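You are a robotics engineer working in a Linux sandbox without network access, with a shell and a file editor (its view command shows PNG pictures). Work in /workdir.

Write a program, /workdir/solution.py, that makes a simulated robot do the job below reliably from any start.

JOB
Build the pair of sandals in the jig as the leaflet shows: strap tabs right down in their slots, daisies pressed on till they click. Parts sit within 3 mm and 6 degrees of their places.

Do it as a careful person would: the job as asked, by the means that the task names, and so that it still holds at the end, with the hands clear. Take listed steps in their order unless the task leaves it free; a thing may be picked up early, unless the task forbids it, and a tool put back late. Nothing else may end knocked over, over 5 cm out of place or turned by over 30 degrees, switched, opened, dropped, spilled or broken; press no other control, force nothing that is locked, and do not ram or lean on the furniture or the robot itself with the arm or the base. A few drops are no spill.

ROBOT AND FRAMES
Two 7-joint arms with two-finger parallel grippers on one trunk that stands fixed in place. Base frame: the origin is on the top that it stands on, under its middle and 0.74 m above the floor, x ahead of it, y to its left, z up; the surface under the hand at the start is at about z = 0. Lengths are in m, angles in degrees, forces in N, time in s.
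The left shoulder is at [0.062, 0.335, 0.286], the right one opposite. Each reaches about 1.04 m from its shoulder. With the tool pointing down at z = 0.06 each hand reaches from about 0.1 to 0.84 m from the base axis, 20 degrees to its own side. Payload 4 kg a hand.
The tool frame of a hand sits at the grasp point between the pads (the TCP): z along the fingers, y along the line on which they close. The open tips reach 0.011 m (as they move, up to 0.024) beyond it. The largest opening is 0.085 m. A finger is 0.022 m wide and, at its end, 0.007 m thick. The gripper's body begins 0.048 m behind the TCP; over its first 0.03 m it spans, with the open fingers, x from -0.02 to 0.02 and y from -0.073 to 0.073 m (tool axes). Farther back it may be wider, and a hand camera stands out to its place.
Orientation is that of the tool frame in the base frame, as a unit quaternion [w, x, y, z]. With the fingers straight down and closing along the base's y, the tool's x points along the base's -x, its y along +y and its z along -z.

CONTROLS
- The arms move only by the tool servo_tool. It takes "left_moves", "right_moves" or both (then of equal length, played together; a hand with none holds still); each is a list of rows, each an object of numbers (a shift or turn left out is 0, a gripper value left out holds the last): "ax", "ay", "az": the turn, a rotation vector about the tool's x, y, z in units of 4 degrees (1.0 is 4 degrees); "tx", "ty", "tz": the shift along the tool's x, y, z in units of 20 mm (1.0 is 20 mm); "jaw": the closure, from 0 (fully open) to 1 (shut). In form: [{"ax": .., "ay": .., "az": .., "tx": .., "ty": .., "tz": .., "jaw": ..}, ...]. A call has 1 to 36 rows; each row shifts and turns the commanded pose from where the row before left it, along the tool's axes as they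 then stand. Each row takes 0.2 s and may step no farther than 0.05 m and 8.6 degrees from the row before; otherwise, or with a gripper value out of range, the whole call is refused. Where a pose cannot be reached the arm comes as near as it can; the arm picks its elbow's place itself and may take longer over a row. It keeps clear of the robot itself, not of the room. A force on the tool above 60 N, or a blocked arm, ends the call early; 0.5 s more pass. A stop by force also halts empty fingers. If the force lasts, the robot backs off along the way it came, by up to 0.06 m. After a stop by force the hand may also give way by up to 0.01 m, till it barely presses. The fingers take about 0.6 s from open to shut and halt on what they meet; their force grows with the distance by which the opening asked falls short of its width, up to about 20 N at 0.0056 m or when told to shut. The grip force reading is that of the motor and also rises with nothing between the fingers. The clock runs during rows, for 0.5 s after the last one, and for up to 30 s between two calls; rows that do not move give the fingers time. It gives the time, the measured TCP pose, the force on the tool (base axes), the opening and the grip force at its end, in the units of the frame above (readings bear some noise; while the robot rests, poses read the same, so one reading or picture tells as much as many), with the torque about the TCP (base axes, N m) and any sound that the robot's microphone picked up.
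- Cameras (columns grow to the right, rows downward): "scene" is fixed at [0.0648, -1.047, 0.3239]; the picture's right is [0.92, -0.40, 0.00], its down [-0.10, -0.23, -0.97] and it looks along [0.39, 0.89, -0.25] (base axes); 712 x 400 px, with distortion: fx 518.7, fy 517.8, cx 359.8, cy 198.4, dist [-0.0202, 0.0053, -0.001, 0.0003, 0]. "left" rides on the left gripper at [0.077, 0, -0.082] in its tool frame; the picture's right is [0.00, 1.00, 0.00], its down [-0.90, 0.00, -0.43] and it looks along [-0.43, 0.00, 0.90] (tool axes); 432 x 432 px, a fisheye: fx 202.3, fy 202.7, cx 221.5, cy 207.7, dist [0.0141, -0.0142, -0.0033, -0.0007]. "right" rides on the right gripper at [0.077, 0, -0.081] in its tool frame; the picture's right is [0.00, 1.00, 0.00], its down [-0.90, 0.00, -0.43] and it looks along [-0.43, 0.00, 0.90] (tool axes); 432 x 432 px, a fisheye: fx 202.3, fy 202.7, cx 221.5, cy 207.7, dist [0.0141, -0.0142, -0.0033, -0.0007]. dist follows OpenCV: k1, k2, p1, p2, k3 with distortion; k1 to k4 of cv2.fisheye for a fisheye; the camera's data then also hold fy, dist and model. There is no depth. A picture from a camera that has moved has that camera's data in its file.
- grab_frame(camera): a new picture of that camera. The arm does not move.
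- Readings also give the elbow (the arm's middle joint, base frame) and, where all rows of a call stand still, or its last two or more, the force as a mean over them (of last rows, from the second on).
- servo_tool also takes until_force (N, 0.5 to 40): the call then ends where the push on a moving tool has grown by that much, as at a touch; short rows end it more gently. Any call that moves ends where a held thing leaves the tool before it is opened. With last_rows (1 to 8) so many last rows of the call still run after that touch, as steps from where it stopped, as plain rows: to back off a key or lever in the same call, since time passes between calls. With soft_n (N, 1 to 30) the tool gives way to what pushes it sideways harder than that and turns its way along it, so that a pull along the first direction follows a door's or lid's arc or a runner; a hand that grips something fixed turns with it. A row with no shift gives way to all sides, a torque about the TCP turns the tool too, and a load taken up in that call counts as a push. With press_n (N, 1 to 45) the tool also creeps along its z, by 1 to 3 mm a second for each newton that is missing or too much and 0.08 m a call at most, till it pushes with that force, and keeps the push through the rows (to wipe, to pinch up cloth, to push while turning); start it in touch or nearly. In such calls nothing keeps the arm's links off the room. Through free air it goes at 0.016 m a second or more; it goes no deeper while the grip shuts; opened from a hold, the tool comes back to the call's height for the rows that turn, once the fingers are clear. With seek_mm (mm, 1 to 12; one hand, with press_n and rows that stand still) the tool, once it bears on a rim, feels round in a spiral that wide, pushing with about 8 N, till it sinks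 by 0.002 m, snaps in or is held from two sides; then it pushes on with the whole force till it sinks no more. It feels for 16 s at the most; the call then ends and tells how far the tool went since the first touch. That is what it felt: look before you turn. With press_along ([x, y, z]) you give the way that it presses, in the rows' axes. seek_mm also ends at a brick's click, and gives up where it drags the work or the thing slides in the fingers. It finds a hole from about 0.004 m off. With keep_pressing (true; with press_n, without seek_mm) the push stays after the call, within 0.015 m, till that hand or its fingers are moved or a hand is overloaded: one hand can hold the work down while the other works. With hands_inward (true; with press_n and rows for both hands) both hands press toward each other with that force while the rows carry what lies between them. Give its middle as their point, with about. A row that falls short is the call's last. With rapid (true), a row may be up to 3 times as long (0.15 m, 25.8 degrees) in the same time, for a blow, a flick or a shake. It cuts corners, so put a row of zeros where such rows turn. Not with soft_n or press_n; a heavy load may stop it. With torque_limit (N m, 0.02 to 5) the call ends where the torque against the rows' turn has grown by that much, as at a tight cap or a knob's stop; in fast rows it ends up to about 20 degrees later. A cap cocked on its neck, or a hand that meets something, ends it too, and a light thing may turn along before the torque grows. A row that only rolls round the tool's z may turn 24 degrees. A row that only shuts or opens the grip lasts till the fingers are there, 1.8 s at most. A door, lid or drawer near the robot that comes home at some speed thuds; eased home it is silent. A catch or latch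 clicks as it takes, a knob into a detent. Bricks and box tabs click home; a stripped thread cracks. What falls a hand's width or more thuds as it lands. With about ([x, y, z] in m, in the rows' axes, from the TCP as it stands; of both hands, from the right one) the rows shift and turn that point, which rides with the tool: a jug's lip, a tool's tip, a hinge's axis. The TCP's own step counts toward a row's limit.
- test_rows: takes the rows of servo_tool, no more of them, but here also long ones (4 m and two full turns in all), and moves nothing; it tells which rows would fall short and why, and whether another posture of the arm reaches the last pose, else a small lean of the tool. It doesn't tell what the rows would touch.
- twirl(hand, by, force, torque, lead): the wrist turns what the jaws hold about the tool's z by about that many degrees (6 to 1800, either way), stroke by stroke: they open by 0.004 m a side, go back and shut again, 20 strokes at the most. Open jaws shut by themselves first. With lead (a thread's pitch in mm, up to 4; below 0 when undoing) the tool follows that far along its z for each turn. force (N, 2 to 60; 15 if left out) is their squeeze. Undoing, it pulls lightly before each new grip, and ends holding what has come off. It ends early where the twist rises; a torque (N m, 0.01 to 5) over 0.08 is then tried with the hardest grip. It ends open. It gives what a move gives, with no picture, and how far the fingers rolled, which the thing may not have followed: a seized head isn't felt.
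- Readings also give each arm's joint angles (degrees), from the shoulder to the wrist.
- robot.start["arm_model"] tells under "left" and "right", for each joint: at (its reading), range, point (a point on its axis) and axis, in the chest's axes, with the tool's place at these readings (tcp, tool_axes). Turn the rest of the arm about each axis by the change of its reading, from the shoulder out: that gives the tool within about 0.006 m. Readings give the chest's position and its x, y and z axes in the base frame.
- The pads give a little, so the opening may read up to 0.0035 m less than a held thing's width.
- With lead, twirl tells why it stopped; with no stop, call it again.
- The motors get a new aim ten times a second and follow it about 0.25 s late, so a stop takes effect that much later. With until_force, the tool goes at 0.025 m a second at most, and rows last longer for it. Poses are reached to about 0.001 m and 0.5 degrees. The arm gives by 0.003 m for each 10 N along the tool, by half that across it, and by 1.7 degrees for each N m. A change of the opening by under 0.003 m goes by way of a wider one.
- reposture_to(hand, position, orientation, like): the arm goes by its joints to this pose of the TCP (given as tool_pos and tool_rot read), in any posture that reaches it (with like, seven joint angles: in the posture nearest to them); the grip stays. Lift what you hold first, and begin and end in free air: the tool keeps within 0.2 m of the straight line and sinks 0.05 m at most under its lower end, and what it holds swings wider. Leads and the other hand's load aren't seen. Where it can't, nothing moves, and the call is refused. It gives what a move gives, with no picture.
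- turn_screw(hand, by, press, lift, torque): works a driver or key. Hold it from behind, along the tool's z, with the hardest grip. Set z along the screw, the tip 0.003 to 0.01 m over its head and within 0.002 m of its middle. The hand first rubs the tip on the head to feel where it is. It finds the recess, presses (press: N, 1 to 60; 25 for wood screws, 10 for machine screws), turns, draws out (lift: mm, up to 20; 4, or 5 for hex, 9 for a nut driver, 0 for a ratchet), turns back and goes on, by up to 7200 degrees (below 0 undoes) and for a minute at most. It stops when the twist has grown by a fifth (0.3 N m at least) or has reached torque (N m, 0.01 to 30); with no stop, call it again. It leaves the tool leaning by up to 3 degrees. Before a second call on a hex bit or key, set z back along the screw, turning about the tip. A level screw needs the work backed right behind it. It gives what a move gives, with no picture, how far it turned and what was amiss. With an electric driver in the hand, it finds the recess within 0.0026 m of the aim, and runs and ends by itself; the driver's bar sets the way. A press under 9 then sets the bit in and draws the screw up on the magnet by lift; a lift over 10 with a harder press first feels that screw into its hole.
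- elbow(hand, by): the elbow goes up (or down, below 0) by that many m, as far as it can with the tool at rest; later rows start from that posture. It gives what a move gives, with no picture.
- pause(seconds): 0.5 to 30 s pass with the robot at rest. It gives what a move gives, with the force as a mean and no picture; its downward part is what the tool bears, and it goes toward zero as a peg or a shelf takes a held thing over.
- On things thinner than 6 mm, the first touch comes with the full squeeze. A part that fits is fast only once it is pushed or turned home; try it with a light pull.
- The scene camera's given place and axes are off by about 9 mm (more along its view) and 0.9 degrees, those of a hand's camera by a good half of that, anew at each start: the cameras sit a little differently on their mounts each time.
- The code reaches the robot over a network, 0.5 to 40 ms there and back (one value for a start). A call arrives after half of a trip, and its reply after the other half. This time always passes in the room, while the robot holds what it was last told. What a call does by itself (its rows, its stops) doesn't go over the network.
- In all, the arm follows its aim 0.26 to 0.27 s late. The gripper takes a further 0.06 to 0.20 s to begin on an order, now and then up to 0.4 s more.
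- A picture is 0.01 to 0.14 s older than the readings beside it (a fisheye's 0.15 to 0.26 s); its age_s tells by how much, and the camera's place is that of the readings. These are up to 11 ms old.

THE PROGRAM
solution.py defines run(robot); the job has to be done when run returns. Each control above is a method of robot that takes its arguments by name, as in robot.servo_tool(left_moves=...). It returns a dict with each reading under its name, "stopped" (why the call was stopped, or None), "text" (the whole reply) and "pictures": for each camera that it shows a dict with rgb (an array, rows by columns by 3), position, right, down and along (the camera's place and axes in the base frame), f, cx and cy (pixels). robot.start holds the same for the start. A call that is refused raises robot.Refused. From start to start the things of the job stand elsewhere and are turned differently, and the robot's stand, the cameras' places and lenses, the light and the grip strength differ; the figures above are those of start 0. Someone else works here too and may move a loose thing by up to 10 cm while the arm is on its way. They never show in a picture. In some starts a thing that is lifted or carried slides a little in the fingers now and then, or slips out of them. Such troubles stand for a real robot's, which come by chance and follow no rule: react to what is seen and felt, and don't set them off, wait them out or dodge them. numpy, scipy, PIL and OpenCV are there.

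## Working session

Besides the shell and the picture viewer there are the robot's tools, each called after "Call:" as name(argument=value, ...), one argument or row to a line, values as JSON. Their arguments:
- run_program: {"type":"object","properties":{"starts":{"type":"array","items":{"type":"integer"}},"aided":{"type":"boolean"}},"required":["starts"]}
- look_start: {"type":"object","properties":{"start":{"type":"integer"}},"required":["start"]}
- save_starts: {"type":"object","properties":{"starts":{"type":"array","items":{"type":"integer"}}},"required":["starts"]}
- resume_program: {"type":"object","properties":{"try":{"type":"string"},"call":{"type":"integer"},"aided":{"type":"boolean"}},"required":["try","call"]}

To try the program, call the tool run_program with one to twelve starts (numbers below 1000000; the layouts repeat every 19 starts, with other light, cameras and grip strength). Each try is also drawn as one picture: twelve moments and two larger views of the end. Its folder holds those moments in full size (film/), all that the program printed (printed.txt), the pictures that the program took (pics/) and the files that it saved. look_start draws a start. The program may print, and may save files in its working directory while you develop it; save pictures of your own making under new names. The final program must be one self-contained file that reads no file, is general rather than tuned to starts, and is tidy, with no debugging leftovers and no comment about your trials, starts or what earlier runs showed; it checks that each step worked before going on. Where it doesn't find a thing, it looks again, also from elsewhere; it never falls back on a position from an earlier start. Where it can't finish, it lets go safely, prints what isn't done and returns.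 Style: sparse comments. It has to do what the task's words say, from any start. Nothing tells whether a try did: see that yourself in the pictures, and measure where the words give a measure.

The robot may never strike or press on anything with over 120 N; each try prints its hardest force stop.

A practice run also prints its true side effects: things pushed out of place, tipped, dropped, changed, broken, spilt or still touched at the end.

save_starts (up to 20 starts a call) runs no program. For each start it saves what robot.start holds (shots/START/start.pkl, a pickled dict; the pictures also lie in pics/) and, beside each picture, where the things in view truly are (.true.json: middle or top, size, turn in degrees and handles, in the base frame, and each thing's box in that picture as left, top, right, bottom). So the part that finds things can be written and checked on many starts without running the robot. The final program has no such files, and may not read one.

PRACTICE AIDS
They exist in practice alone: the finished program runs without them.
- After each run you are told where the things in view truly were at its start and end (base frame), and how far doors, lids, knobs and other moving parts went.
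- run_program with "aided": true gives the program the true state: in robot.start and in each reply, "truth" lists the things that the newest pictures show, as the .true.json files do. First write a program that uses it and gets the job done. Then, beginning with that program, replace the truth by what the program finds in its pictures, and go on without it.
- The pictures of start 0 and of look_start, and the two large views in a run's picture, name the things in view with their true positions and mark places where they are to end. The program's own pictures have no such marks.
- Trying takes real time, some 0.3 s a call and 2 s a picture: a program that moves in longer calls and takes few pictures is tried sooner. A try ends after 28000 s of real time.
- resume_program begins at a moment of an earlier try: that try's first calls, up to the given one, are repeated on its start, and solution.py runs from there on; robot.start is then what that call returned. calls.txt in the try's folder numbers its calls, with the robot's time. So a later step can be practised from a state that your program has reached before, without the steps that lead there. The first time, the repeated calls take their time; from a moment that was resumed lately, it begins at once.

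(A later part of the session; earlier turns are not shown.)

```bash
cd /workdir && cat src/50_plan.py
```

```text
# ---------------------------------------------------------------- grasps and clear ways

# Only a firm grasp will do for pressing a part home.
Grasp = namedtuple("Grasp", "tool width opening cost firm")
# Where the foot's sides run nearly parallel: x, y, yaw, width and cost.
ACROSS_FOOT = [(-27, 4.1, 2, 57, 0), (-50, 2.9, 2, 58, 1.5), (42, 0.3, -8, 75, 4)]
# Yaw from a petal, width, cost and the steepest pitch.
ACROSS_DAISY = [(22.5, 27, 0, 60), (0, 28.4, 1.5, 30), (11, 28, 2, 15), (-11, 28, 2, 15)]
HAND_CORNERS = np.array([(0.1, 0, -0.08, 1), (-0.057, 0, -0.08, 1)])


class HemmedIn(Setback):
    """No grasp of a part is free."""


def make_grasps(tip, attitude, width, cost, firm=True):
    """Grasps with the finger tips' middle at `tip` (mm), the camera on either side."""
    tool = shift(*np.multiply(tip, MM)) @ attitude @ DOWN @ shift(z=-tip_reach(width * MM))
    return [Grasp(tool @ turn("z", flip), width * MM, min(WIDEST, (width + play) * MM), cost + extra, firm)
            for flip in (0, 180) for play, extra in ((18, 0), (8, 0.6))]


def flat_grasps(x, y, yaw, width, pitches, cost=0.0):
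    grasps = []
    for pitch in pitches:
        rise = 11 * np.sin(pitch * DEG)
        tip = transform(turn("z", yaw), (-np.clip(rise, -6, 6), 0, 1.3 + abs(rise))) + (x, y, 0)
        grasps += make_grasps(tip, turn("z", yaw) @ turn("y", pitch), width, cost + abs(pitch) / 12)
    return grasps


def strap_grasps(kind):
    """Across the legs, coming from any side."""
    half = STRAPS[kind]["width"] / 2
    width, height = 2 * shape_of(kind).most[1] / MM, STRAPS[kind]["widest"]
    grasps = []
    for pitch in range(-165, 181, 15):
        attitude = turn("y", pitch)
        tip, *corners = transform(attitude, [(0, 0, -10), (11, 0, -10), (-11, 0, -10)]) + (0, 0, height)
        if abs(pitch) <= 15:
            tip[2] += max(0, TAB_LENGTH + 1.5 - min(corner[2] for corner in corners))
        elif abs(pitch) < 165:
            way = -np.sign(pitch)
            tip[0] -= way * max(0, max(way * corner[0] for corner in corners) - half + 1.5)
        grasps += make_grasps(tip, attitude, width, 0.7 * bool(pitch))
        for skew in (12, -12):
            axis, wider = ("x", 1) if abs(abs(pitch) - 90) <= 30 else ("z", 3)
            grasps += make_grasps(tip, turn(axis, skew) @ attitude, width + wider, 3.5)
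    return grasps


def band_grasps(kind):
    """Across the band's edges, at the crown or at a leg."""
    strap, grasps = STRAPS[kind], []
    leg, crown = shape_of(kind).most[1] / MM - 1, strap["arch"][-1][1]
    places = {0: (0, 0, crown), 90: (0, leg, strap["widest"]), -90: (0, -leg, strap["widest"])}
    for (outward, place), slant in product(places.items(), range(-60, 61, 15)):
        attitude = turn("z", 90) @ turn("y", outward + slant)
        grasps += make_grasps(transform(attitude, (0, 0, -10)) + place, attitude, strap["width"], 4, False)
    return grasps


def pinch_grasps(kind):
    """With one finger inside the arch and one outside."""
    arch, grasps = np.array(STRAPS[kind]["arch"]), []
    for i, leg, edge, pitch in product(range(1, 5), (1, -1), (90, -90), (0, 25, -25, 45, -45)):
        (y, z), (dy, dz) = arch[i], arch[i + 1] - arch[i - 1]
        attitude = turn("x", leg * np.arctan2(-dy, dz) / DEG) @ turn("y", edge + pitch)
        grasps += make_grasps((0, leg * y, z), attitude, 4, 5, False)[::2]
    return grasps


@lru_cache(maxsize=None)
def grasps_for(kind, side):
    if kind in STRAPS:
        return strap_grasps(kind) + band_grasps(kind) + pinch_grasps(kind)
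    if kind == "daisy":
        return [grasp for petal, (yaw, width, cost, steepest) in product(range(0, 180, 45), ACROSS_DAISY)
                for grasp in flat_grasps(0, 0, petal + yaw, width, range(-steepest, steepest + 1, 15), cost)]
    return [grasp for x, y, yaw, width, cost in ACROSS_FOOT
            for grasp in flat_grasps(x, y * side, yaw * side, width, range(-30, 31, 10), cost)]


class Scene:
    """What stands on the table, as last seen."""

    def __init__(self):
        self.fixtures = [Thing("trunk", np.eye(4))]
        self.board = self.leaflet = self.jig = None
        self.loose, self.built = [], {}

    def things(self, without=None):
        things = [self.board, self.leaflet, self.jig, *self.loose, *self.built.values()]
        return [thing for thing in things if thing is not None and thing is not without]

    def screens(self, without=None):
        """The things tall enough to hide others."""
        return [thing for thing in self.things(without) if thing.kind in ("leaflet", "daisy", *STRAPS)]

    def room(self, body, within, without=None):
        within = min(within, (body.shape.skin @ body.pose[2, :3]).min() + body.pose[2, 3])
        for thing in self.fixtures + self.things(without):
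            within = thing.gap(body, within)
        return within

    def hand_room(self, tool, opening, within, without=None):
        for body, margin in zip(hand_things(tool, opening), (0, 4 * MM, 7 * MM)):
            within = self.room(body, within + margin, without) - margin
            if within < -3 * MM:
                break
        return within

    def tool_for(self, part, pose, grasp):
        """Where the tool holds the part at that pose, kept off what it rests on; None if blocked."""
        tool = pose @ grasp.tool
        lacking = MM - self.room(hand_things(tool, grasp.width)[0], MM, part)
        tool = shift(z=lacking) @ tool
        stages = [(0, grasp.width)] + [(back, grasp.opening) for back in (0, 0.015, 0.04, STAND_OFF)]
        rooms = (self.hand_room(tool @ shift(z=-back), opening, MM, part) for back, opening in stages)
        return tool if lacking < 3 * MM and all(room > 0.4 * MM for room in rooms) else None

    def tightness(self, part, pose, grasp):
        tool = self.tool_for(part, pose, grasp)
        if tool is None:
            return np.inf
        bodies = zip(hand_things(shift(z=3 * MM) @ tool, grasp.opening), (4 * MM, 0.018, 0.025))
        return sum(2 - 2 * self.room(body, ample, part) / ample for body, ample in bodies)

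    def free_spots(self, part):
        """Places on the board that lie apart from each other, with the room the part would have."""
        points = np.vstack([transform(thing.pose, thing.shape.skin) for thing in self.things(part)[1:]]
                           + [transform(self.board.pose, prism.skin(0.01)) for prism in self.board.shape.prisms[1:]])
        grid = product(np.arange(-0.08, 0.13, 0.02), np.arange(-0.4, 0.41, 0.02))
        spots = [spot for spot in grid if min(self.board.shape.most[:2] - np.abs(spot)) > 0.06]
        spots = transform(self.board.pose, at_height(spots, THICKNESS["board"] * MM))
        rooms = np.minimum(cKDTree(points[:, :2]).query(spots[:, :2])[0] - part.shape.radius, 0.04)
        kept = []
        for i in np.argsort(-rooms - 0.1 * spots[:, 0]):
            if rooms[i] > -0.045 * abs(part.side) and all(np.linalg.norm(spots[i] - spots[j]) > 0.07 for j in kept):
                kept.append(i)
        return [(spots[i], rooms[i]) for i in kept[:8]]

    def resting_poses(self, part):
        """Poses in which the part may be put down for a while, with what each costs."""
        overturned = lean(part.pose) > 100
        attitudes = [np.eye(4), turn("y", 180)] if overturned else [np.eye(4)]
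        if part.kind in STRAPS:
            attitudes += [turn("y", 90), turn("y", -90)]
        if part.kind == "daisy" and overturned:
            attitudes += [turn("y", 68) @ turn("z", yaw) for yaw in np.arange(22.5, 360, 45)]
        for attitude, (spot, room) in product(attitudes, self.free_spots(part)):
            pose = attitude @ shift(*-part.shape.middle)
            pose = shift(z=-transform(pose, part.shape.skin)[:, 2].min()) @ pose
            for yaw in range(0, 360, 20):
                yield 8 - room / 0.02 + lean(pose) / 90, shift(*spot) @ turn("z", yaw) @ pose

    def is_vacant(self, part, pose):
        body = Body(part.shape, pose)
        return (self.board.gap(Body(part.shape, shift(z=5 * MM) @ pose), 5 * MM) > 4 * MM
                and all(thing.gap(body, 0.012) > 0.01 for thing in self.things(part)[1:]))


def cheapest_steps(costs, dues):
    """The (pose, hold) pairs that lead from pose 0 to a pose without a due, at the least cost."""
    lying = np.where(dues == 0, 0, np.inf)
    for _ in range(6):
        held = (costs + lying[:, None]).min(0)
        lying = np.minimum(lying, (costs + held).min(1) + dues)
    steps, pose = [], 0
    while dues[pose] and np.isfinite(costs[pose] + held).any():
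        hold = np.argmin(costs[pose] + held)
        steps += [(pose, hold), (np.argmin(costs[:, hold] + lying), hold)]
        pose = steps[-1][0]
    return steps


def plan_move(scene, arms, part, goals, failed):
    """The arm and grasp to take the part with, and the goal or stop on the way to carry it to."""
    dues, poses = zip((np.inf, part.pose), *((0, goal) for goal in goals), *scene.resting_poses(part))
    holds, stack = list(product(arms, grasps_for(part.kind, part.side))), np.array(poses)
    costs = np.full((len(poses), len(holds)), np.inf, np.float32)
    for i, (arm, grasp) in enumerate(holds):
        tools = stack @ grasp.tool
        usable = (lean(tools) > 110) & ((tools[:, 2] @ HAND_CORNERS.T).min(1) > 0)
        usable[1:1 + len(goals)] &= grasp.firm
        repeats = sum(0.5 + 2 * np.exp(-(apart(grasp.tool, other.tool)[1] / 18) ** 2)
                      for hand, other in failed if hand is arm)
        costs[usable, i] = arm.effort(tools[usable]) + (grasp.cost + repeats + arms.index(arm)) / 2
    checked = set()
    while steps := cheapest_steps(costs, np.array(dues)):
        if checked.issuperset(steps):
            log("plan", *["%s%.0f/%.0f(%.1f)" % (holds[h][0].name[0], lean(poses[p]), 180 - lean(poses[p] @ holds[h][1].tool), costs[p, h]) for p, h in steps], len(checked))  #dbg
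            pose, hold = steps[1]
            return *holds[hold], poses[pose]
        for pose, hold in set(steps) - checked:
            costs[pose, hold] += scene.tightness(part, poses[pose], holds[hold][1])
            if pose > len(goals) and not scene.is_vacant(part, poses[pose]):
                costs[pose] = np.inf
        checked.update(steps)
    raise HemmedIn(f"the hands cannot get at the {part.kind}")


def open_ways(scene, arms, part):
    """Level shifts of the part that nothing blocks, with the share of grasps that each leaves free."""
    def room(way):
        return scene.room(Body(part.shape, shift(*way + 3 * MM * UP) @ part.pose), MM, part)

    grasps = grasps_for(part.kind, part.side)[::2]
    for way in at_height(np.vstack([circle(0, 0, 0.04, 12), circle(0, 0, 0.08, 12)]), 0):
        if (part.middle[0] + way[0] > min(0.2, part.middle[0])
                and all(room(way * share) > room(0 * way) - MM for share in (0.15, 0.3, 0.5, 0.75, 1))):
            tools = shift(*way + 2 * MM * UP) @ part.pose @ np.array([grasp.tool for grasp in grasps])
            reached = np.isfinite([arm.effort(tools) for arm in arms]).any(0) & (lean(tools) > 110)
            free = [scene.hand_room(tools[i], grasps[i].opening, MM, part) > 0 for i in np.flatnonzero(reached)]
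            if any(free):
                yield way, np.mean(free)


def plan_push(scene, arms, part):
    """The arm to push a hemmed-in part into the open with, where its shut fingers start, and the way."""
    points, options = transform(part.pose, part.shape.skin), []
    pitches = np.repeat((0, 20, -20, 40, -40), 12)
    attitudes = np.array([pointing_down(0, 0, 0, 30 * i) @ turn("y", pitch)
                          @ shift(11 * MM * np.sign(pitch), 0, -tip_reach(0)) for i, pitch in enumerate(pitches)])
    for (way, access), slant, arm in product(open_ways(scene, arms, part), range(-45, 46, 15), arms):
        back = transform(turn("z", slant), -unit(way))
        rear = points[points @ back > (points @ back).max() - MM]
        x, y, _ = rear.mean(0) + 0.014 * back - 0.005 * unit(way)
        tools = shift(x, y, rear[:, 2].min() + 2.5 * MM) @ attitudes
        costs = (np.maximum(arm.strain(tools), arm.strain(shift(*way) @ tools)) + arms.index(arm)
                 + (abs(pitches) + abs(slant)) / 15 + abs(tools[:, :3, 1] @ back)
                 + np.linalg.norm(way) / 0.03 - 2 * np.log(access))
        options += [(cost, arm, tool, way) for cost, tool in zip(costs, tools) if np.isfinite(cost)]
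    for _, arm, tool, way in sorted(options, key=itemgetter(0)):
        stages = ((0 * way, None), (0.025 * UP, None), (way / 2, part), (way, part), (way + 0.04 * UP, part))
        if all(scene.hand_room(shift(*step) @ tool, 0, 2 * MM, without) > MM for step, without in stages):
            return arm, tool, way
    raise Setback(f"the {part.kind} cannot be pushed free")
```

```bash
cd /workdir && cat src/60_work.py
```

```text
# ---------------------------------------------------------------- handling

SURE = 0.5


def placed(pose, **coordinates):
    pose = pose.copy()
    for axis, value in coordinates.items():
        pose["xyz".index(axis), 3] = value
    return pose


class Worker(Arm):
    """An arm that keeps clear of the scene while it looks at, takes and puts down things."""

    def __init__(self, robot, name, scene):
        super().__init__(robot, name)
        self.scene, self.partner = scene, None
        place = np.array([0.43, 0.52 * self.side, 0.2])
        self.rest = pointing_down(*place, self.bearing(place))

    def room(self, tool, opening, within):
        within = self.scene.hand_room(tool, opening, within, self.held)
        if self.held:
            within = self.scene.room(Body(self.held.shape, tool @ inverse(self.grip)), within, self.held)
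        own, other = (np.linspace(joints[:-1], joints[1:], 8).reshape(-1, 3)
                      for joints in (self.skeleton(tool), self.partner.skeleton(self.partner.pose)))
        return min(within, cdist(own, other).min() - 0.16)

    def routes(self, goal):
        yield [self.pose, goal]
        for rise in (0, 0.025, 0.05, 0.09, 0.15, 0.24):
            top = max(self.pose[2, 3], goal[2, 3]) + rise
            a, b = placed(self.pose, z=top), placed(goal, z=top)
            plain = [pointing_down(*pose[:3, 3], self.bearing(pose[:3, 3])) for pose in (a, b)]
            for vias in ([], [placed(a, x=0.38), placed(b, x=0.38)], plain[:1], plain[1:],
                         [make_pose(b[:3, :3], a[:3, 3])], [make_pose(a[:3, :3], b[:3, 3])],
                         [placed(pose, x=0.38) for pose in plain]):
                yield [self.pose, a, *vias, b, goal]

    def detours(self, goal):
        random = np.random.default_rng(0)
        for _ in range(200):
            first, second = random.uniform((-1, -1, 0), 1, (2, 3)) * random.uniform(0.03, 0.25, (2, 1))
            yield [self.pose, shift(*first) @ self.pose, shift(*second) @ goal, goal]

    def clear_ways(self, goal, opening, routes, margin):
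        ends = [(end, self.room(end, opening, margin + 2 * MM) - 1.5 * MM) for end in (self.pose, goal)]

        def needed(room, distance):
            return min(margin, max(room + 0.1 * distance, min(room + 0.5 * distance, 0)))

        def passable(tool):
            least = min(needed(room, apart(tool, end)[0]) for end, room in ends)
            return self.room(tool, opening, margin + MM) > least

        for way in sorted(map(self.sweep, routes(goal)), key=len):
            halves = (nudged(a, difference(b, a) / 2) for a, b in zip([self.pose] + way, way))
            if (np.isfinite(self.strain(np.array(way + [goal]), slack=1)).all()
                    and all(map(passable, chain(way[::-3], way[-2::-3], way[-3::-3], halves)))):
                yield way

    def way_to(self, goal, opening):
        trials = [(self.routes, 0.012), (self.routes, 0.005), (self.detours, 0.005)]
        ways = (islice(self.clear_ways(goal, opening, *trial), 3) for trial in trials)
        return next(filter(self.can_follow, chain(*ways)), None)

    def travel(self, goal, opening=None):
        widest = max(self.opening, opening or 0)
        if abs(self.joints[2]) > 55 or abs(self.joints[4]) > 100 and lean(goal @ DOWN) < 28:
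            self.straighten()
        way = self.way_to(goal, widest)
        if way is None:
            self.straighten()
            way = self.way_to(goal, widest)
        if way is None:
            raise Setback(f"the {self.name} hand has no clear way")
        arrived = self.follow(way, opening)
        self.check_hold()
        distance, angle = apart(self.pose, goal)
        if not arrived or distance > 0.015 or angle > 5:
            raise Setback(f"the {self.name} hand did not get where it was sent")

    def straighten(self):
        """Rises into free air and undoes what the joints have wound up."""
        self.move(placed(self.pose, z=max(self.pose[2, 3], 0.22)), until_force=10)
        self.move(placed(self.pose, x=min(self.pose[0, 3], 0.42)))
        y = np.clip(self.pose[1, 3], self.shoulder[1] - 0.3, self.shoulder[1] + 0.3)
        self.unwind(0.42, y, 0.22)
        self.check_hold()

    def park(self):
        if apart(self.pose, self.rest)[0] > 0.02:
            self.travel(self.rest)

    def view(self, thing, earlier=(), distance=0.2):
        """A picture of the thing, from another direction than the earlier ones."""
        target, options = thing.middle, []
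        for twist, pitch, aside, farther in product(
                range(-120, 121, 30), (25, 0, -15), (0, -0.4, 0.4), (0, 0.04, 0.1)):
            attitude = (turn("z", self.bearing(target) + twist) @ DOWN @ turn("y", pitch))[:3, :3]
            ahead = unit(np.array([aside, 0, 1])) * (distance + farther)
            tool = make_pose(attitude, target - attitude @ transform(CAMERA, ahead))
            eye = (tool @ CAMERA)[:3, 3]
            way, angle = apart(tool, self.pose)
            sameness = sum(max(0, 42 - angle_between(eye - target, shot.eye - target)) for shot in earlier)
            cost = max(way / 0.4, angle / 70) + self.strain(tool) + farther / 0.03
            options.append((cost + sameness / 5 + abs(angle_between(eye - target, UP) - 26) / 12, tool, eye))
        points = transform(shift(z=5 * MM) @ thing.pose, thing.shape.skin[::10])
        options = sorted((option for option in options if np.isfinite(option[0])), key=itemgetter(0))
        usable = (tool for hidden, (_, tool, eye) in product((0.3, 0.7), options)
                  if tool[2, 3] > 0.1 and self.room(tool, WIDEST, 0.02) > 0.018
                  and all(screen.blocks(eye, points).mean() < hidden for screen in self.scene.screens(thing)))
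        for tool in islice(usable, 0, 9, 4):
            with suppress(Setback):
                self.travel(tool, WIDEST)
                return self.look()
        raise Setback(f"the {self.name} hand has no view of the {thing.kind}")

    def views(self, thing, count, distance):
        shots = []
        for _ in range(count):
            shots.append(self.view(thing, shots, distance))
        return shots

    def close_ups(self, part):
        return self.views(part, 2, 0.21 if part.side else 0.17)

    def clasp(self, part, grasp):
        self.partner.park()
        self.set_opening(grasp.opening)
        self.travel(part.pose @ grasp.tool @ shift(z=-STAND_OFF))
        fit = Fit(part.shape, [self.look()], part.pose, leeway(3, 0.3, 0.7, 3), others=self.scene.things(part))
        note("hover", part, fit)  #dbg
        if fit.quality < 0.65 * part.quality or apart(fit.pose, part.pose)[0] > 5 * MM:
            raise Setback(f"the {part.kind} is no longer where it was")
        part.pose = fit.pose
        tool = self.scene.tool_for(part, part.pose, grasp)
        if tool is None or not all(self.move(tool @ shift(z=-back), until_force=5) for back in (0.01, 0)):
            raise Setback(f"the fingers cannot get round the {part.kind}")
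        x, _, z = (inverse(part.pose @ grasp.tool) @ self.pose)[:3, 3]
        self.set_opening(0)
        log("width", self.opening, grasp.width, "off %.1f %.1f" % (x * 1e3, z * 1e3))  #dbg
        if not -5 * MM < self.opening - grasp.width < 4 * MM:
            self.set_opening(grasp.opening)
            raise Setback(f"the fingers did not close on the {part.kind}")
        self.held, self.grip, self.width = part, grasp.tool @ shift(x, 0, z), grasp.width

    def take(self, part, grasp):
        self.clasp(part, grasp)
        self.move(shift(z=0.025) @ self.pose, 0.01)
        self.see_grip()

    def shove(self, part, tool, way):
        self.partner.park()
        self.set_opening(0)
        self.travel(shift(z=0.025) @ tool)
        self.move(tool, 5 * MM, until_force=4)
        self.ease()
        self.move(shift(*way) @ self.pose, 5 * MM, until_force=6)
        part.pose = shift(*(self.pose - tool)[:2, 3]) @ part.pose
        self.move(shift(*-5 * MM * unit(way)) @ self.pose)
        self.move(shift(z=0.04) @ self.pose, 0.01)

    def check_hold(self):
        part = self.held
        if part:
            part.pose = self.pose @ inverse(self.grip)
            if self.opening < min(0.018, self.width - 8 * MM) or "left the tool" in self.reply["text"]:
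                self.held = None
                part.pose = placed(part.pose, z=0.01)
                raise Setback(f"the {part.kind} slipped out of the fingers")

    def see_grip(self):
        """Measures how the held part sits between the fingers."""
        self.check_hold()
        part, shot = self.held, self.look()
        pads = shot.tool @ shift(z=0.014)
        depth, pitch = (0.05, 0.2) if part.kind == "daisy" else (1.5, 6)
        spread = np.array([3 * MM, 0.4 * MM, depth * MM, 1.5 * DEG, pitch * DEG, 1.5 * DEG])

        def fit_after(slide):
            guess = pads @ slide @ inverse(self.grip @ shift(z=0.014))
            return Fit(part.shape, [shot], guess, spread, (8, 5, 3, 2), frame=pads)

        fit = fit_after(np.eye(4))
        squared = make_pose(rotation_matrix(np.cross(self.grip[1, :3], (0, self.grip[1, 1], 0))), 0)
        slides = [squared, shift(x=0.01), shift(x=-0.01), shift(z=0.008), turn("y", 12), turn("y", -12)]
        for slide in slides if fit.quality < (0.45 if part.kind == "daisy" else 0.7) else ():
            other = fit_after(slide)
            fit = other if other.quality > fit.quality + 0.1 else fit
        log("grip", np.round(difference(inverse(shot.tool) @ fit.pose, inverse(self.grip)) * [1e3, 1e3, 1e3, 57, 57, 57], 1), "q %.2f" % fit.quality); draw(shot, part.shape, fit.pose)  #dbg
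        if fit.quality < 0.35:
            raise Setback(f"the {part.kind} sits oddly in the fingers")
        part.pose, self.grip = fit.pose, inverse(fit.pose) @ shot.tool
        return shot

    def vantages(self, base, above):
        """Tool poses that hold the part near that pose but aside, so that the camera sees the base."""
        points = transform(base.pose, np.vstack([edges.rows[::3, 0] for edges in base.shape.edges]))
        asides = product((0, -0.03, -0.06), (0, 0.04, -0.04))
        if self.held.side:
            asides = product((0, -0.03, 0.03), (0.085, -0.085, 0.12, -0.12))
        options, screens = [], [thing for thing in self.scene.screens(base) if thing is not self.held]
        for aside, rise in product(asides, (0, 0.02, 0.04, 0.07)):
            facing = turn("z", heading(above @ self.grip @ DOWN))
            pose = shift(*transform(facing, (*aside, rise))) @ above
            tool = pose @ self.grip
            if self.room(tool, self.opening, 0.01) > 8 * MM:
                seen = self.shot.taken_from(tool).shows(points, [Body(self.held.shape, pose), *screens])
                way = np.linalg.norm(aside) + rise
                options.append((way / 0.01 + self.strain(tool, slack=0.5) - 14 * seen.mean(), tool))
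        return [tool for _, tool in sorted(options, key=itemgetter(0))] or [above @ self.grip]

    def press_home(self, goal, depth):
        """Lowers the held part into its seat; if it does not go in, lifts it off again."""
        def height():
            self.check_hold()
            log("   at", np.round(difference(self.held.pose, goal) * [1e3, 1e3, 1e3, 57, 57, 57], 1), self.force)  #dbg
            return self.held.pose[2, 3] - goal[2, 3]

        # The arm strays less when it creeps under a light push than when it follows rows.
        self.travel(shift(z=depth + 0.012) @ goal @ self.grip)
        self.push(3, 5)
        self.see_grip()
        self.move(shift(z=depth + 3 * MM) @ goal @ self.grip, 2 * MM, still=0)
        self.clicked = False
        self.push(5, round(depth / (2 * MM)) + 5)
        if self.held.kind == "daisy":
            height()  #dbg
            if not self.clicked:
                self.push(16, 3, seek_mm=3)
            home = self.clicked
        else:
            if height() < depth - MM:
                self.push(13, 6)
            home = height() < 2.2 * MM
        if not home:
            self.ease()
            self.move(shift(z=depth + 0.01 - height()) @ self.pose, 3 * MM)
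        return home

    def release(self):
        self.ease()
        self.held.pose, self.held = self.pose @ inverse(self.grip), None
        self.set_opening(self.opening + 0.01)
        self.move(self.pose @ shift(z=-STAND_OFF), 0.02)

    def find_rest(self):
        """Somewhere to put the held part down."""
        scene, part = self.scene, self.held
        grasp = Grasp(self.grip, self.opening, self.opening + 0.01, 0, False)
        moves = [(cost + self.effort(pose @ self.grip) + apart(pose @ self.grip, self.pose)[1] / 200, pose)
                 for cost, pose in scene.resting_poses(part)]
        for cost, pose in sorted(moves, key=itemgetter(0)):
            if np.isfinite(cost) and scene.is_vacant(part, pose) and scene.tool_for(part, pose, grasp) is not None:
                return pose
        raise Setback(f"there is nowhere to put the {part.kind} down")

    def put_down(self, pose):
        self.travel(shift(z=0.02) @ pose @ self.grip)
        self.see_grip()
        self.move(shift(z=6 * MM) @ pose @ self.grip, 0.01)
        self.move(shift(z=-3 * MM) @ pose @ self.grip, 2 * MM, until_force=2.5)
        self.release()

    def recover(self):
        """Sets down what the hand holds and draws it back."""
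        if self.held:
            with suppress(Setback):
                self.put_down(self.find_rest())
        if self.held:
            self.move(placed(self.pose, z=0), 0.01, until_force=2.5)
            self.release()
        elif self.pose[2, 3] < 0.15:
            self.move(self.pose @ shift(z=-STAND_OFF), 0.02)
```

```bash
cd /workdir && cat src/70_task.py src/90_dbg.py dev/chaos.py
```

```text
# ---------------------------------------------------------------- the job

# What each part sits on, and how far it sinks from its first touch.
Step = namedtuple("Step", "base depth")
STEPS = {
    "sole": Step("print", 8 * MM),
    "cork": Step("sole", 20 * MM),
    "footbed": Step("cork", 4 * MM),
    "toe strap": Step("footbed", TAB_LENGTH * MM),
    "instep strap": Step("footbed", TAB_LENGTH * MM),
    "daisy": Step("toe strap", (STUD_TOP - STUD_FOOT) * MM),
}
OFFSETS = [(0, 0), (0, 0), *circle(0, 0, 1.3 * MM, 6)]
HEIGHTS = (0.006, 0.026, 0.05, 0.08)


class Disarray(Setback):
    """What has been built so far may have moved."""


def seats(kind, side):
    """The equally good poses of a part in the frame of what it sits on."""
    top = THICKNESS.get(STEPS[kind].base, STUD_FOOT)
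    if kind == "daisy":
        return [shift(z=top * MM) @ turn("z", yaw) for yaw in range(0, 360, 45)]
    if kind in STRAPS:
        x, y = STRAPS[kind]["place"]
        seat = shift(x * MM, y * side * MM, (top - TAB_LENGTH) * MM)
        return [seat, seat @ turn("z", 180)]
    return [shift(z=top * MM)]


class Job:
    def __init__(self, robot):
        self.scene = Scene()
        self.arms = {side: Worker(robot, name, self.scene) for name, side in SIDES.items()}
        for side, arm in self.arms.items():
            arm.partner = self.arms[-side]

    def missing(self):
        return [step for step in product(STEPS, SIDES.values()) if step not in self.scene.built]

    def base(self, kind, side):
        return self.scene.built[STEPS[kind].base, side]

    def goals(self, kind, side):
        return [self.base(kind, side).pose @ seat for seat in seats(kind, side)]

    def nearest_goal(self, part, side):
        return min(self.goals(part.kind, side), key=lambda goal: apart(goal, part.pose)[1])

    def half(self, side):
        """On which of the robot's sides that sandal lies."""
        return side if self.scene.jig.pose[1, 1] > -0.3 else -side

    def close_ups(self, thing, side):
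        """Two pictures of the thing, and the arm that took them with the other out of its way."""
        nearer = self.arms[1 if thing.middle[1] > self.scene.jig.middle[1] - 0.15 * self.half(side) else -1]
        for arm in (nearer, nearer.partner):
            with suppress(Setback):
                arm.partner.park()
                return arm, arm.close_ups(thing)
        return nearer, []

    def prepare(self):
        scene, arms = self.scene, self.arms.values()
        shots = [arm.shot for arm in arms]
        for y, z in ((0.4, 0.3), (0.2, 0.33), (0.55, 0.33)):
            for arm in arms:
                arm.move(placed(arm.pose, x=0.4, z=0.36))
                arm.unwind(0.45, y * arm.side, z)
                shots.append(arm.look())
                arm.mount.grey = grey_of(shot.middle_colours() for shot in shots if shot.mount is arm.mount)
            scene.jig = find_jig(shots)
            log("jig", show(scene.jig.pose), scene.jig.quality)  #dbg
            if scene.jig.quality > 0.4:
                break
        else:
            raise Setback("the jig is not to be found")
        for arm in arms:
            arm.partner.park()
            shots += self.calibrate(arm) + self.overview(arm)
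        scene.board, scene.leaflet, wall = find_furniture(shots)
        scene.fixtures.append(wall)
        for side in SIDES.values():
            place = shift(0, side * FOOT_APART * MM, THICKNESS["jig"] * MM)
            scene.built["print", side] = Thing("print", scene.jig.pose @ place, side)
        log("furniture", [show(thing.pose) for thing in (scene.board, scene.leaflet, wall)])  #dbg
        for kind in STEPS:
            sides = SIDES.values() if kind in THICKNESS else [0]
            found = distinct(part for side in sides for part in find_parts(kind, side, shots, [scene.leaflet]))
            scene.loose += [part for part in found[:2] if part.quality > 0.3]
            log("survey", kind, [(part.side, show(part.pose), "%.2f" % part.quality) for part in found[:3]])  #dbg

    def calibrate(self, arm):
        jig, shots = self.scene.jig, []
        for swing in (0, 20):
            for out, height, twist, pitch in ((0.04, 0.19, -75, 0), (0.11, 0.2, 0, -20),
                                              (0.04, 0.19, 85, 0), (0.14, 0.35, 30, 0)):
                yaw = turn("z", arm.bearing(jig.middle) + twist * arm.side + swing)
                eye = shift(*jig.pose[:2, 3]) @ yaw @ shift(out, 0, height)
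                tool = eye @ DOWN @ turn("y", pitch) @ shift(*-CAMERA[:3, 3])
                arm.follow(arm.sweep([arm.pose, tool]), still=3)
                shots.append(arm.look())
            ring = along_outline(1.2 * jig.shape.prisms[0].outline, 5 * MM)[0]
            arm.mount.grey = grey_of(shot.colours(transform(jig.pose, at_height(ring, 0))) for shot in shots)
            pose, quality = calibrate(arm.mount, shots, jig.pose)
            log("calibrated", show(pose), quality)  #dbg
            if quality > SURE:
                jig.pose = pose
                return shots
            arm.mount.error = np.eye(4)
            jig.pose = find_jig(shots).pose
        raise Setback(f"the {arm.name} camera cannot be calibrated")

    def overview(self, arm, nearer=0.0):
        shots = []
        for x, y, z, yaw in ((0.42, 0.22, 0.25, 75), (0.52, 0.36, 0.31, 0), (0.42, 0.52, 0.25, -75)):
            y = self.scene.jig.pose[1, 3] + (y - 2 * nearer) * arm.side
            with suppress(Setback):
                arm.travel(pointing_down(x - nearer, y, z, yaw * arm.side), WIDEST)
            shots.append(arm.look())
        return shots

    def refind_jig(self, arm, side):
        """Finds a sandal's top layer again and carries the jig and the rest along with it."""
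        scene = self.scene
        mark = [scene.built[kind, side] for kind in THICKNESS if (kind, side) in scene.built][-1]
        shots, height = arm.views(mark, 3, 0.33), mark.pose[2, 3]
        found = [thing for thing in find_parts(mark.kind, mark.side, shots, (), height)
                 if abs(thing.pose[2, 3] - height) < 4 * MM]
        if found and found[0].quality > SURE and apart(found[0].pose, mark.pose)[0] > 4 * MM:
            change = levelled(found[0].pose, 0) @ inverse(levelled(mark.pose, 0))
            log("JIG MOVED", show(change))  #dbg
            for thing in (scene.jig, *scene.built.values()):
                thing.pose = change @ thing.pose

    def measure(self, part, pose, shots):
        """Whether the pictures show the part at about that pose; if so, it is moved there."""
        others = self.scene.things(part)
        best = polished(confirmed([Thing(part.kind, pose, part.side)], shots, others)[0], shots, others)
        if part.kind == "daisy" and lean(best.pose) < 7:
            best.pose = levelled(best.pose)
            confirmed([best], shots, others, leeway(3, 3, 0.01, 5))
        note("locate", Thing(part.kind, pose, part.side), best, shots)  #dbg
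        if best.quality < SURE or self.is_twin(part, best):
            return False
        part.pose, part.quality = best.pose, best.quality
        return True

    def is_twin(self, part, thing):
        return any(other.kind == part.kind and np.linalg.norm(other.middle - thing.middle) < 0.018
                   for other in self.scene.things(part))

    def sightings(self, part, shots):
        """Where else in the pictures the part may be, the likeliest first."""
        def likely(things, least):
            return distinct(thing for thing in things if thing.quality > least and not self.is_twin(part, thing)
                            and abs(self.scene.room(thing, 0.02, part)) < 0.018)

        screens = [self.scene.leaflet, *self.scene.built.values()]
        found = likely(chain(*(find_parts(part.kind, part.side, shots, screens, z) for z in HEIGHTS)), 0.1)
        found = likely((polished(thing, shots, screens) for thing in found[:4]), 0.3)
        log("sightings", [(show(thing.pose), "%.2f" % thing.quality) for thing in found])  #dbg
        return found[:2]

    def searches(self, arm, part):
        """Sets of pictures that take in more and more of the table."""
        with suppress(Setback):
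            arm.partner.park()
            yield arm.views(part, 3, 0.33)
        for nearer in (0, 0.08):
            shots = []
            for arm in self.arms.values():
                arm.partner.park()
                shots += self.overview(arm, nearer)
            yield shots

    def locate(self, part, side):
        """Measures the part from close by, wherever it is, and returns the arm that did so."""
        arm, shots = self.close_ups(part, side)
        if shots and self.measure(part, part.pose, shots):
            return arm
        for views in filter(None, chain([shots], self.searches(arm, part))):
            for sighting in self.sightings(part, views):
                arm, shots = self.close_ups(sighting, side)
                if shots and self.measure(part, sighting.pose, shots):
                    return arm
        raise Setback(f"the {part.kind} is not to be found")

    def is_seated(self, part, side, shots):
        goal = self.nearest_goal(part, side)
        fit = Fit(part.shape, shots, goal, leeway(3, 3, 0.2, 5), others=self.scene.things(part))
        rise = (transform(fit.pose, part.shape.skin) - transform(goal, part.shape.skin))[:, 2]
        distance, angle = apart(levelled(fit.pose, goal[2, 3]), goal)
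        note("seated rise %.1f" % (np.abs(rise).max() * 1e3), Thing(part.kind, goal, part.side), fit, shots)  #dbg
        seated = (fit.quality > 0.45 and np.abs(rise).max() < 2.5 * MM
                  and (distance < 3.5 * MM if part.kind == "daisy" else distance < 5 * MM and angle < 5))
        if seated:
            part.pose = levelled(fit.pose, goal[2, 3])
        return seated

    def aim(self, arm, base, seat):
        """Holds the part beside its seat and measures both in one picture."""
        above = shift(z=STEPS[arm.held.kind].depth + 0.022) @ base.pose @ seat
        for tool in arm.vantages(base, above)[:9:4]:
            arm.travel(tool)
            shots, others = [arm.see_grip()], self.scene.things(base)
            fit = max((Fit(base.shape, shots, base.pose, leeway(10, 0.1, 0.01, 10), reaches, others)
                       for reaches in ((3, 2), (9, 6, 3, 2))), key=lambda fit: fit.quality)
            note("base", base, fit, shots)  #dbg
            if fit.quality > 0.45 and apart(fit.pose, base.pose)[0] < 8 * MM:
                base.pose = fit.pose
                return
        raise Disarray(f"the {base.kind} is no longer where it was")

    def insert(self, arm, seat, side):
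        kind = arm.held.kind
        base = self.base(kind, side)
        for offset in OFFSETS:
            self.aim(arm, base, seat)
            if arm.press_home(shift(*offset) @ base.pose @ seat, STEPS[kind].depth):
                arm.release()
                if kind == "daisy" and not arm.clicked:
                    raise Setback("the daisy came off again")
                return
            log("RETRY")  #dbg
        raise Disarray(f"the {kind} does not go home")

    def square_daisy(self, side):
        """A daisy can spin on its stud; this turns a petal back toward the toe."""
        daisy = self.scene.built["daisy", side]
        goal = self.nearest_goal(daisy, side)
        for _ in range(3):
            if apart(daisy.pose, goal)[1] < 3.5:
                return
            log("SQUARE", apart(daisy.pose, goal))  #dbg
            try:
                arm, grasp, _ = plan_move(self.scene, list(self.arms.values()), daisy, [goal], [])
                arm.clasp(daisy, grasp)
                arm.move(make_pose(goal[:3, :3], daisy.pose[:3, 3]) @ arm.grip)
                arm.release()
                self.is_seated(daisy, side, arm.close_ups(daisy))
            except Setback:
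                self.recover()

    def pick_part(self, kind, side):
        """The loose part nearest to its side; one not seen so far is first looked for at the jig."""
        scene, own = self.scene, side if kind in THICKNESS else 0
        parts = [part for part in scene.loose if (part.kind, part.side) == (kind, own)]
        if not parts:
            parts = [Thing(kind, scene.jig.pose, own)]
            scene.loose += parts
        return max(parts, key=lambda part: self.half(side) * part.middle[1])

    def recover(self):
        for arm in self.arms.values():
            arm.recover()

    def push_free(self, part, arm):
        with suppress(Setback):
            arm, tool, way = plan_push(self.scene, [arm, arm.partner], part)
            log("PUSH", arm.name, show(tool), way * 1e3)  #dbg
            arm.shove(part, tool, way)

    def mount(self, kind, side):
        part, failed, setbacks = self.pick_part(kind, side), [], 0
        for _ in range(20):
            tried = []
            try:
                arm, goals = self.locate(part, side), self.goals(kind, side)
                arm, grasp, target = plan_move(self.scene, [arm, arm.partner], part, goals, failed)
                tried = [(arm, grasp)]
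                arm.take(part, grasp)
                if not any(target is goal for goal in goals):
                    arm.put_down(target)
                    continue
                self.insert(arm, inverse(self.base(kind, side).pose) @ target, side)
                if not any(self.is_seated(part, side, arm.close_ups(part)) for _ in range(2)):
                    raise Setback(f"the {kind} does not sit in its place")
                self.scene.loose.remove(part)
                self.scene.built[kind, side] = part
                return
            except Setback as setback:
                log("SETBACK", setback)  #dbg
                failed += tried
                setbacks += 1
                if setbacks == 10:
                    raise
                self.recover()
                if isinstance(setback, HemmedIn):
                    self.push_free(part, arm)
                if isinstance(setback, Disarray):
                    with suppress(Setback):
                        self.refind_jig(arm, side)
                    self.review(side)
                    if self.missing()[0] != (kind, side):
                        return
        raise Setback(f"the {kind} cannot be turned the right way")

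    def review(self, side):
        """Looks a sandal over and counts what is out of place as loose again."""
        built = self.scene.built
        parts = [built[kind, side] for kind in STEPS if (kind, side) in built]
        exposed = [part for part in parts if part.kind not in THICKNESS] or parts[-1:]
        shots = exposed and self.close_ups(exposed[0], side)[1]
        for part in exposed:
            again = (self.close_ups(part, side)[1] for _ in range(2))
            if ((STEPS[part.kind].base, side) not in built
                    or not any(views and self.is_seated(part, side, views) for views in chain([shots], again))):
                log("UNSEATED", part.kind, side)  #dbg
                self.scene.loose.append(built.pop((part.kind, side)))

    def build(self):
        for _ in range(4 * len(STEPS)):
            kind, side = self.missing()[0]
            log("=====", kind, side); save_state(self)  #dbg
            self.mount(kind, side)
            if ("daisy", side) in self.scene.built:
                self.square_daisy(side)
            for side in () if self.missing() else SIDES.values():
                self.review(side)
            if not self.missing():
                return
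        raise Setback("parts keep coming loose")


def run(robot):
    job = Job(robot)
    try:
        job.prepare()
        job.build()
        print("Both sandals are built.")
    except (Setback, robot.Refused) as trouble:
        names = {side: name for name, side in SIDES.items()}
        undone = ", ".join(f"{names[side]} {kind}" for kind, side in job.missing())
        print(f"Stopped: {trouble}. Not done: {undone}.")
    for arm in job.arms.values():
        with suppress(Setback, robot.Refused):
            arm.recover()
            arm.park()


import pickle, time, re
DBG = dict(n=0, calls=0, clock=0.0, log=None, shot=None)
def log(*a):
    if DBG["log"] is None: DBG["log"] = open("log.txt", "w", buffering=1)
    print("%4d %5.0f" % (DBG["calls"], DBG["clock"]), *a, file=DBG["log"])
def show(T): return '[%.1f %.1f %.1f] yaw %.1f lean %.1f' % (*T[:3, 3] * 1000, heading(T), lean(T))
def keep(arm, picture):
    DBG["calls"] += 1
    p = dict(picture); p.update(hand=arm.name, width=arm.opening, mount=vars(arm.mount),
        held=arm.held and (arm.held.kind, arm.held.side, arm.grip))
    pickle.dump(p, open("p%03d.pkl" % DBG["calls"], "wb"))
    DBG["shot"] = Shot(picture, arm.mount, arm.opening)
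def trace(arm, goal, rows, options):
    DBG["calls"] += 1; r = arm.reply; DBG["clock"] = r["clock"]
    extra = [l for l in r["text"].split("\n") if not re.match(r"\s*(left_|right_|chest|clock|left joints allow|right joints allow)", l)]
    log("   .", arm.name, rows, {k: v for k, v in options.items() if k != "press_along"} or "", "err %.1f %.1f" % (apart(arm.pose, goal)[0] * 1e3, apart(arm.pose, goal)[1]),
        np.round(arm.pose[:3, 3] * 1e3, 1), "F", arm.force, "J", arm.joints.round().astype(int), "w %.1f" % (arm.opening * 1e3), re.sub("; the commanded pose[a-z ,']*| \\((left|right) hand\\)", "", " ".join(extra)).replace("the force on the tool changed by as much as was asked", "touch"))
def tested(reply):
    DBG["calls"] += 1
    if DBG["calls"] < 12 or len(reply) > DBG.setdefault("ok", len(reply)) or "hand would" in reply["text"]: log("TEST", reply["text"])
def draw(shot, shape, pose, others=()):
    k = min(4.0, 150 / np.ptp(shot.project(transform(pose, shape.skin)), axis=0).max() * 1.9)
    im = cv2.resize(shot.rgb[..., ::-1].astype(np.uint8), None, fx=k, fy=k, interpolation=cv2.INTER_CUBIC)
    for e in shape.edges:
        P, px, n = visible_edges(shot, shape, e, pose, others)
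        if not len(P): continue
        off, ok = find_edges(shot, e, px, n, 2)
        for p, o, g in zip(px, off, ok):
            cv2.circle(im, tuple(int(round(v * 8)) for v in (p + 0.5) * k - 0.5), 5, (0, 255, 0) if g and abs(o) < 0.7 else (0, 255, 255) if g else (255, 0, 0), -1, cv2.LINE_AA, 3)
    px = shot.project(transform(pose, shape.skin)); c = (px.min(0) + px.max(0)) / 2 * k
    im = cv2.getRectSubPix(im, (360, 360), tuple(float(round(v)) for v in c)); DBG["n"] += 1
    cv2.putText(im, str(DBG["calls"]), (4, 16), 0, 0.5, (0, 255, 255))
    cv2.imwrite("d%03d_%03d.jpg" % (DBG["calls"], DBG["n"]), im)
def note(what, part, fit, shots=None):
    log(what, part.kind, show(fit.pose), "d", np.round(difference(fit.pose, part.pose) * [1e3, 1e3, 1e3, 57, 57, 57], 1), "q %.2f" % fit.quality)
    for s in shots or [DBG["shot"]]: draw(s, part.shape, fit.pose)
def save_state(job):
    sc = job.scene; t = lambda x: (x.kind, x.pose, x.side, x.quality)
    pickle.dump(dict(fixtures=[t(x) for x in sc.fixtures], board=t(sc.board), leaflet=t(sc.leaflet), jig=t(sc.jig), loose=[t(x) for x in sc.loose],
        built={k: t(x) for k, x in sc.built.items()}, calls=DBG["calls"], arms={s: dict(shoulder=a.shoulder, pose=a.pose, opening=a.opening, joints=a.joints, mount=vars(a.mount)) for s, a in job.arms.items()}),
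        open("s%03d.pkl" % DBG["calls"], "wb"))
def load_state(robot, S):
    def t(x):
        thing = Thing(*x[:3]); thing.quality = x[3]; return thing
    job = Job.__new__(Job); job.robot = robot; job.scene = sc = Scene(); job.arms = {}; DBG["calls"] = S["calls"]
    sc.fixtures, sc.loose = [t(x) for x in S["fixtures"]], [t(x) for x in S["loose"]]
    sc.board, sc.leaflet, sc.jig, sc.built = t(S["board"]), t(S["leaflet"]), t(S["jig"]), {k: t(x) for k, x in S["built"].items()}
    for name, s in SIDES.items():
        a = job.arms[s] = Worker.__new__(Worker); d = dict(S["arms"][s]); a.mount = Mount.__new__(Mount); vars(a.mount).update(d.pop("mount")); vars(a).update(d)
        a.robot, a.name, a.side, a.scene, a.held, a.grip, a.clicked = robot, name, s, sc, None, None, False; a.bias = np.zeros(3); a.width = 0
        p = np.array([0.43, 0.52 * s, 0.2]); a.rest = pointing_down(*p, a.bearing(p))
        if robot: a.read(robot.start); a.look()
    for s, a in job.arms.items(): a.partner = job.arms[-s]
    return job
np.set_printoptions(suppress=True, linewidth=200)

# practice only: opens the fingers on the way to the jig, to exercise the recovery
CH = dict(armed=None, done=set(), rng=None, kinds=list(STEPS))
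_follow, _insert = Arm.follow, Job.insert
def insert(self, arm, seat, side):
    if CH["rng"] is None: CH["rng"] = np.random.default_rng(int(abs(arm.mount.error[0, 3]) * 1e9))
    key = (arm.held.kind, side)
    if key not in CH["done"] and key[0] in CH["kinds"]:
        CH["done"].add(key); CH["armed"] = 1 if CH["rng"].random() < 0.85 else 2
    try: return _insert(self, arm, seat, side)
    finally: CH["armed"] = None
def follow(self, poses, opening=None, still=2, **options):
    if CH["armed"] and self.held and poses and not options:
        CH["armed"] -= 1
        if CH["armed"] == 0:
            P = [self.pose] + poses
            fine = [(i, nudged(a, difference(b, a) * s)) for i, (a, b) in enumerate(zip(P, P[1:])) for s in (0.25, 0.5, 0.75, 1)]
            near = [f for f in fine if apart(f[1], P[-1])[0] < 0.14] + [fine[-1]] * 2
            i, pose = near[CH["rng"].integers(len(near))]
            _follow(self, poses[:i] + [pose]); log("DROP", self.held.kind, show(self.pose @ inverse(self.grip)))
            _follow(self, [], self.opening + 0.008); _follow(self, [], 0)
            return False
    return _follow(self, poses, opening, still, **options)
Arm.follow, Job.insert = follow, insert
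```

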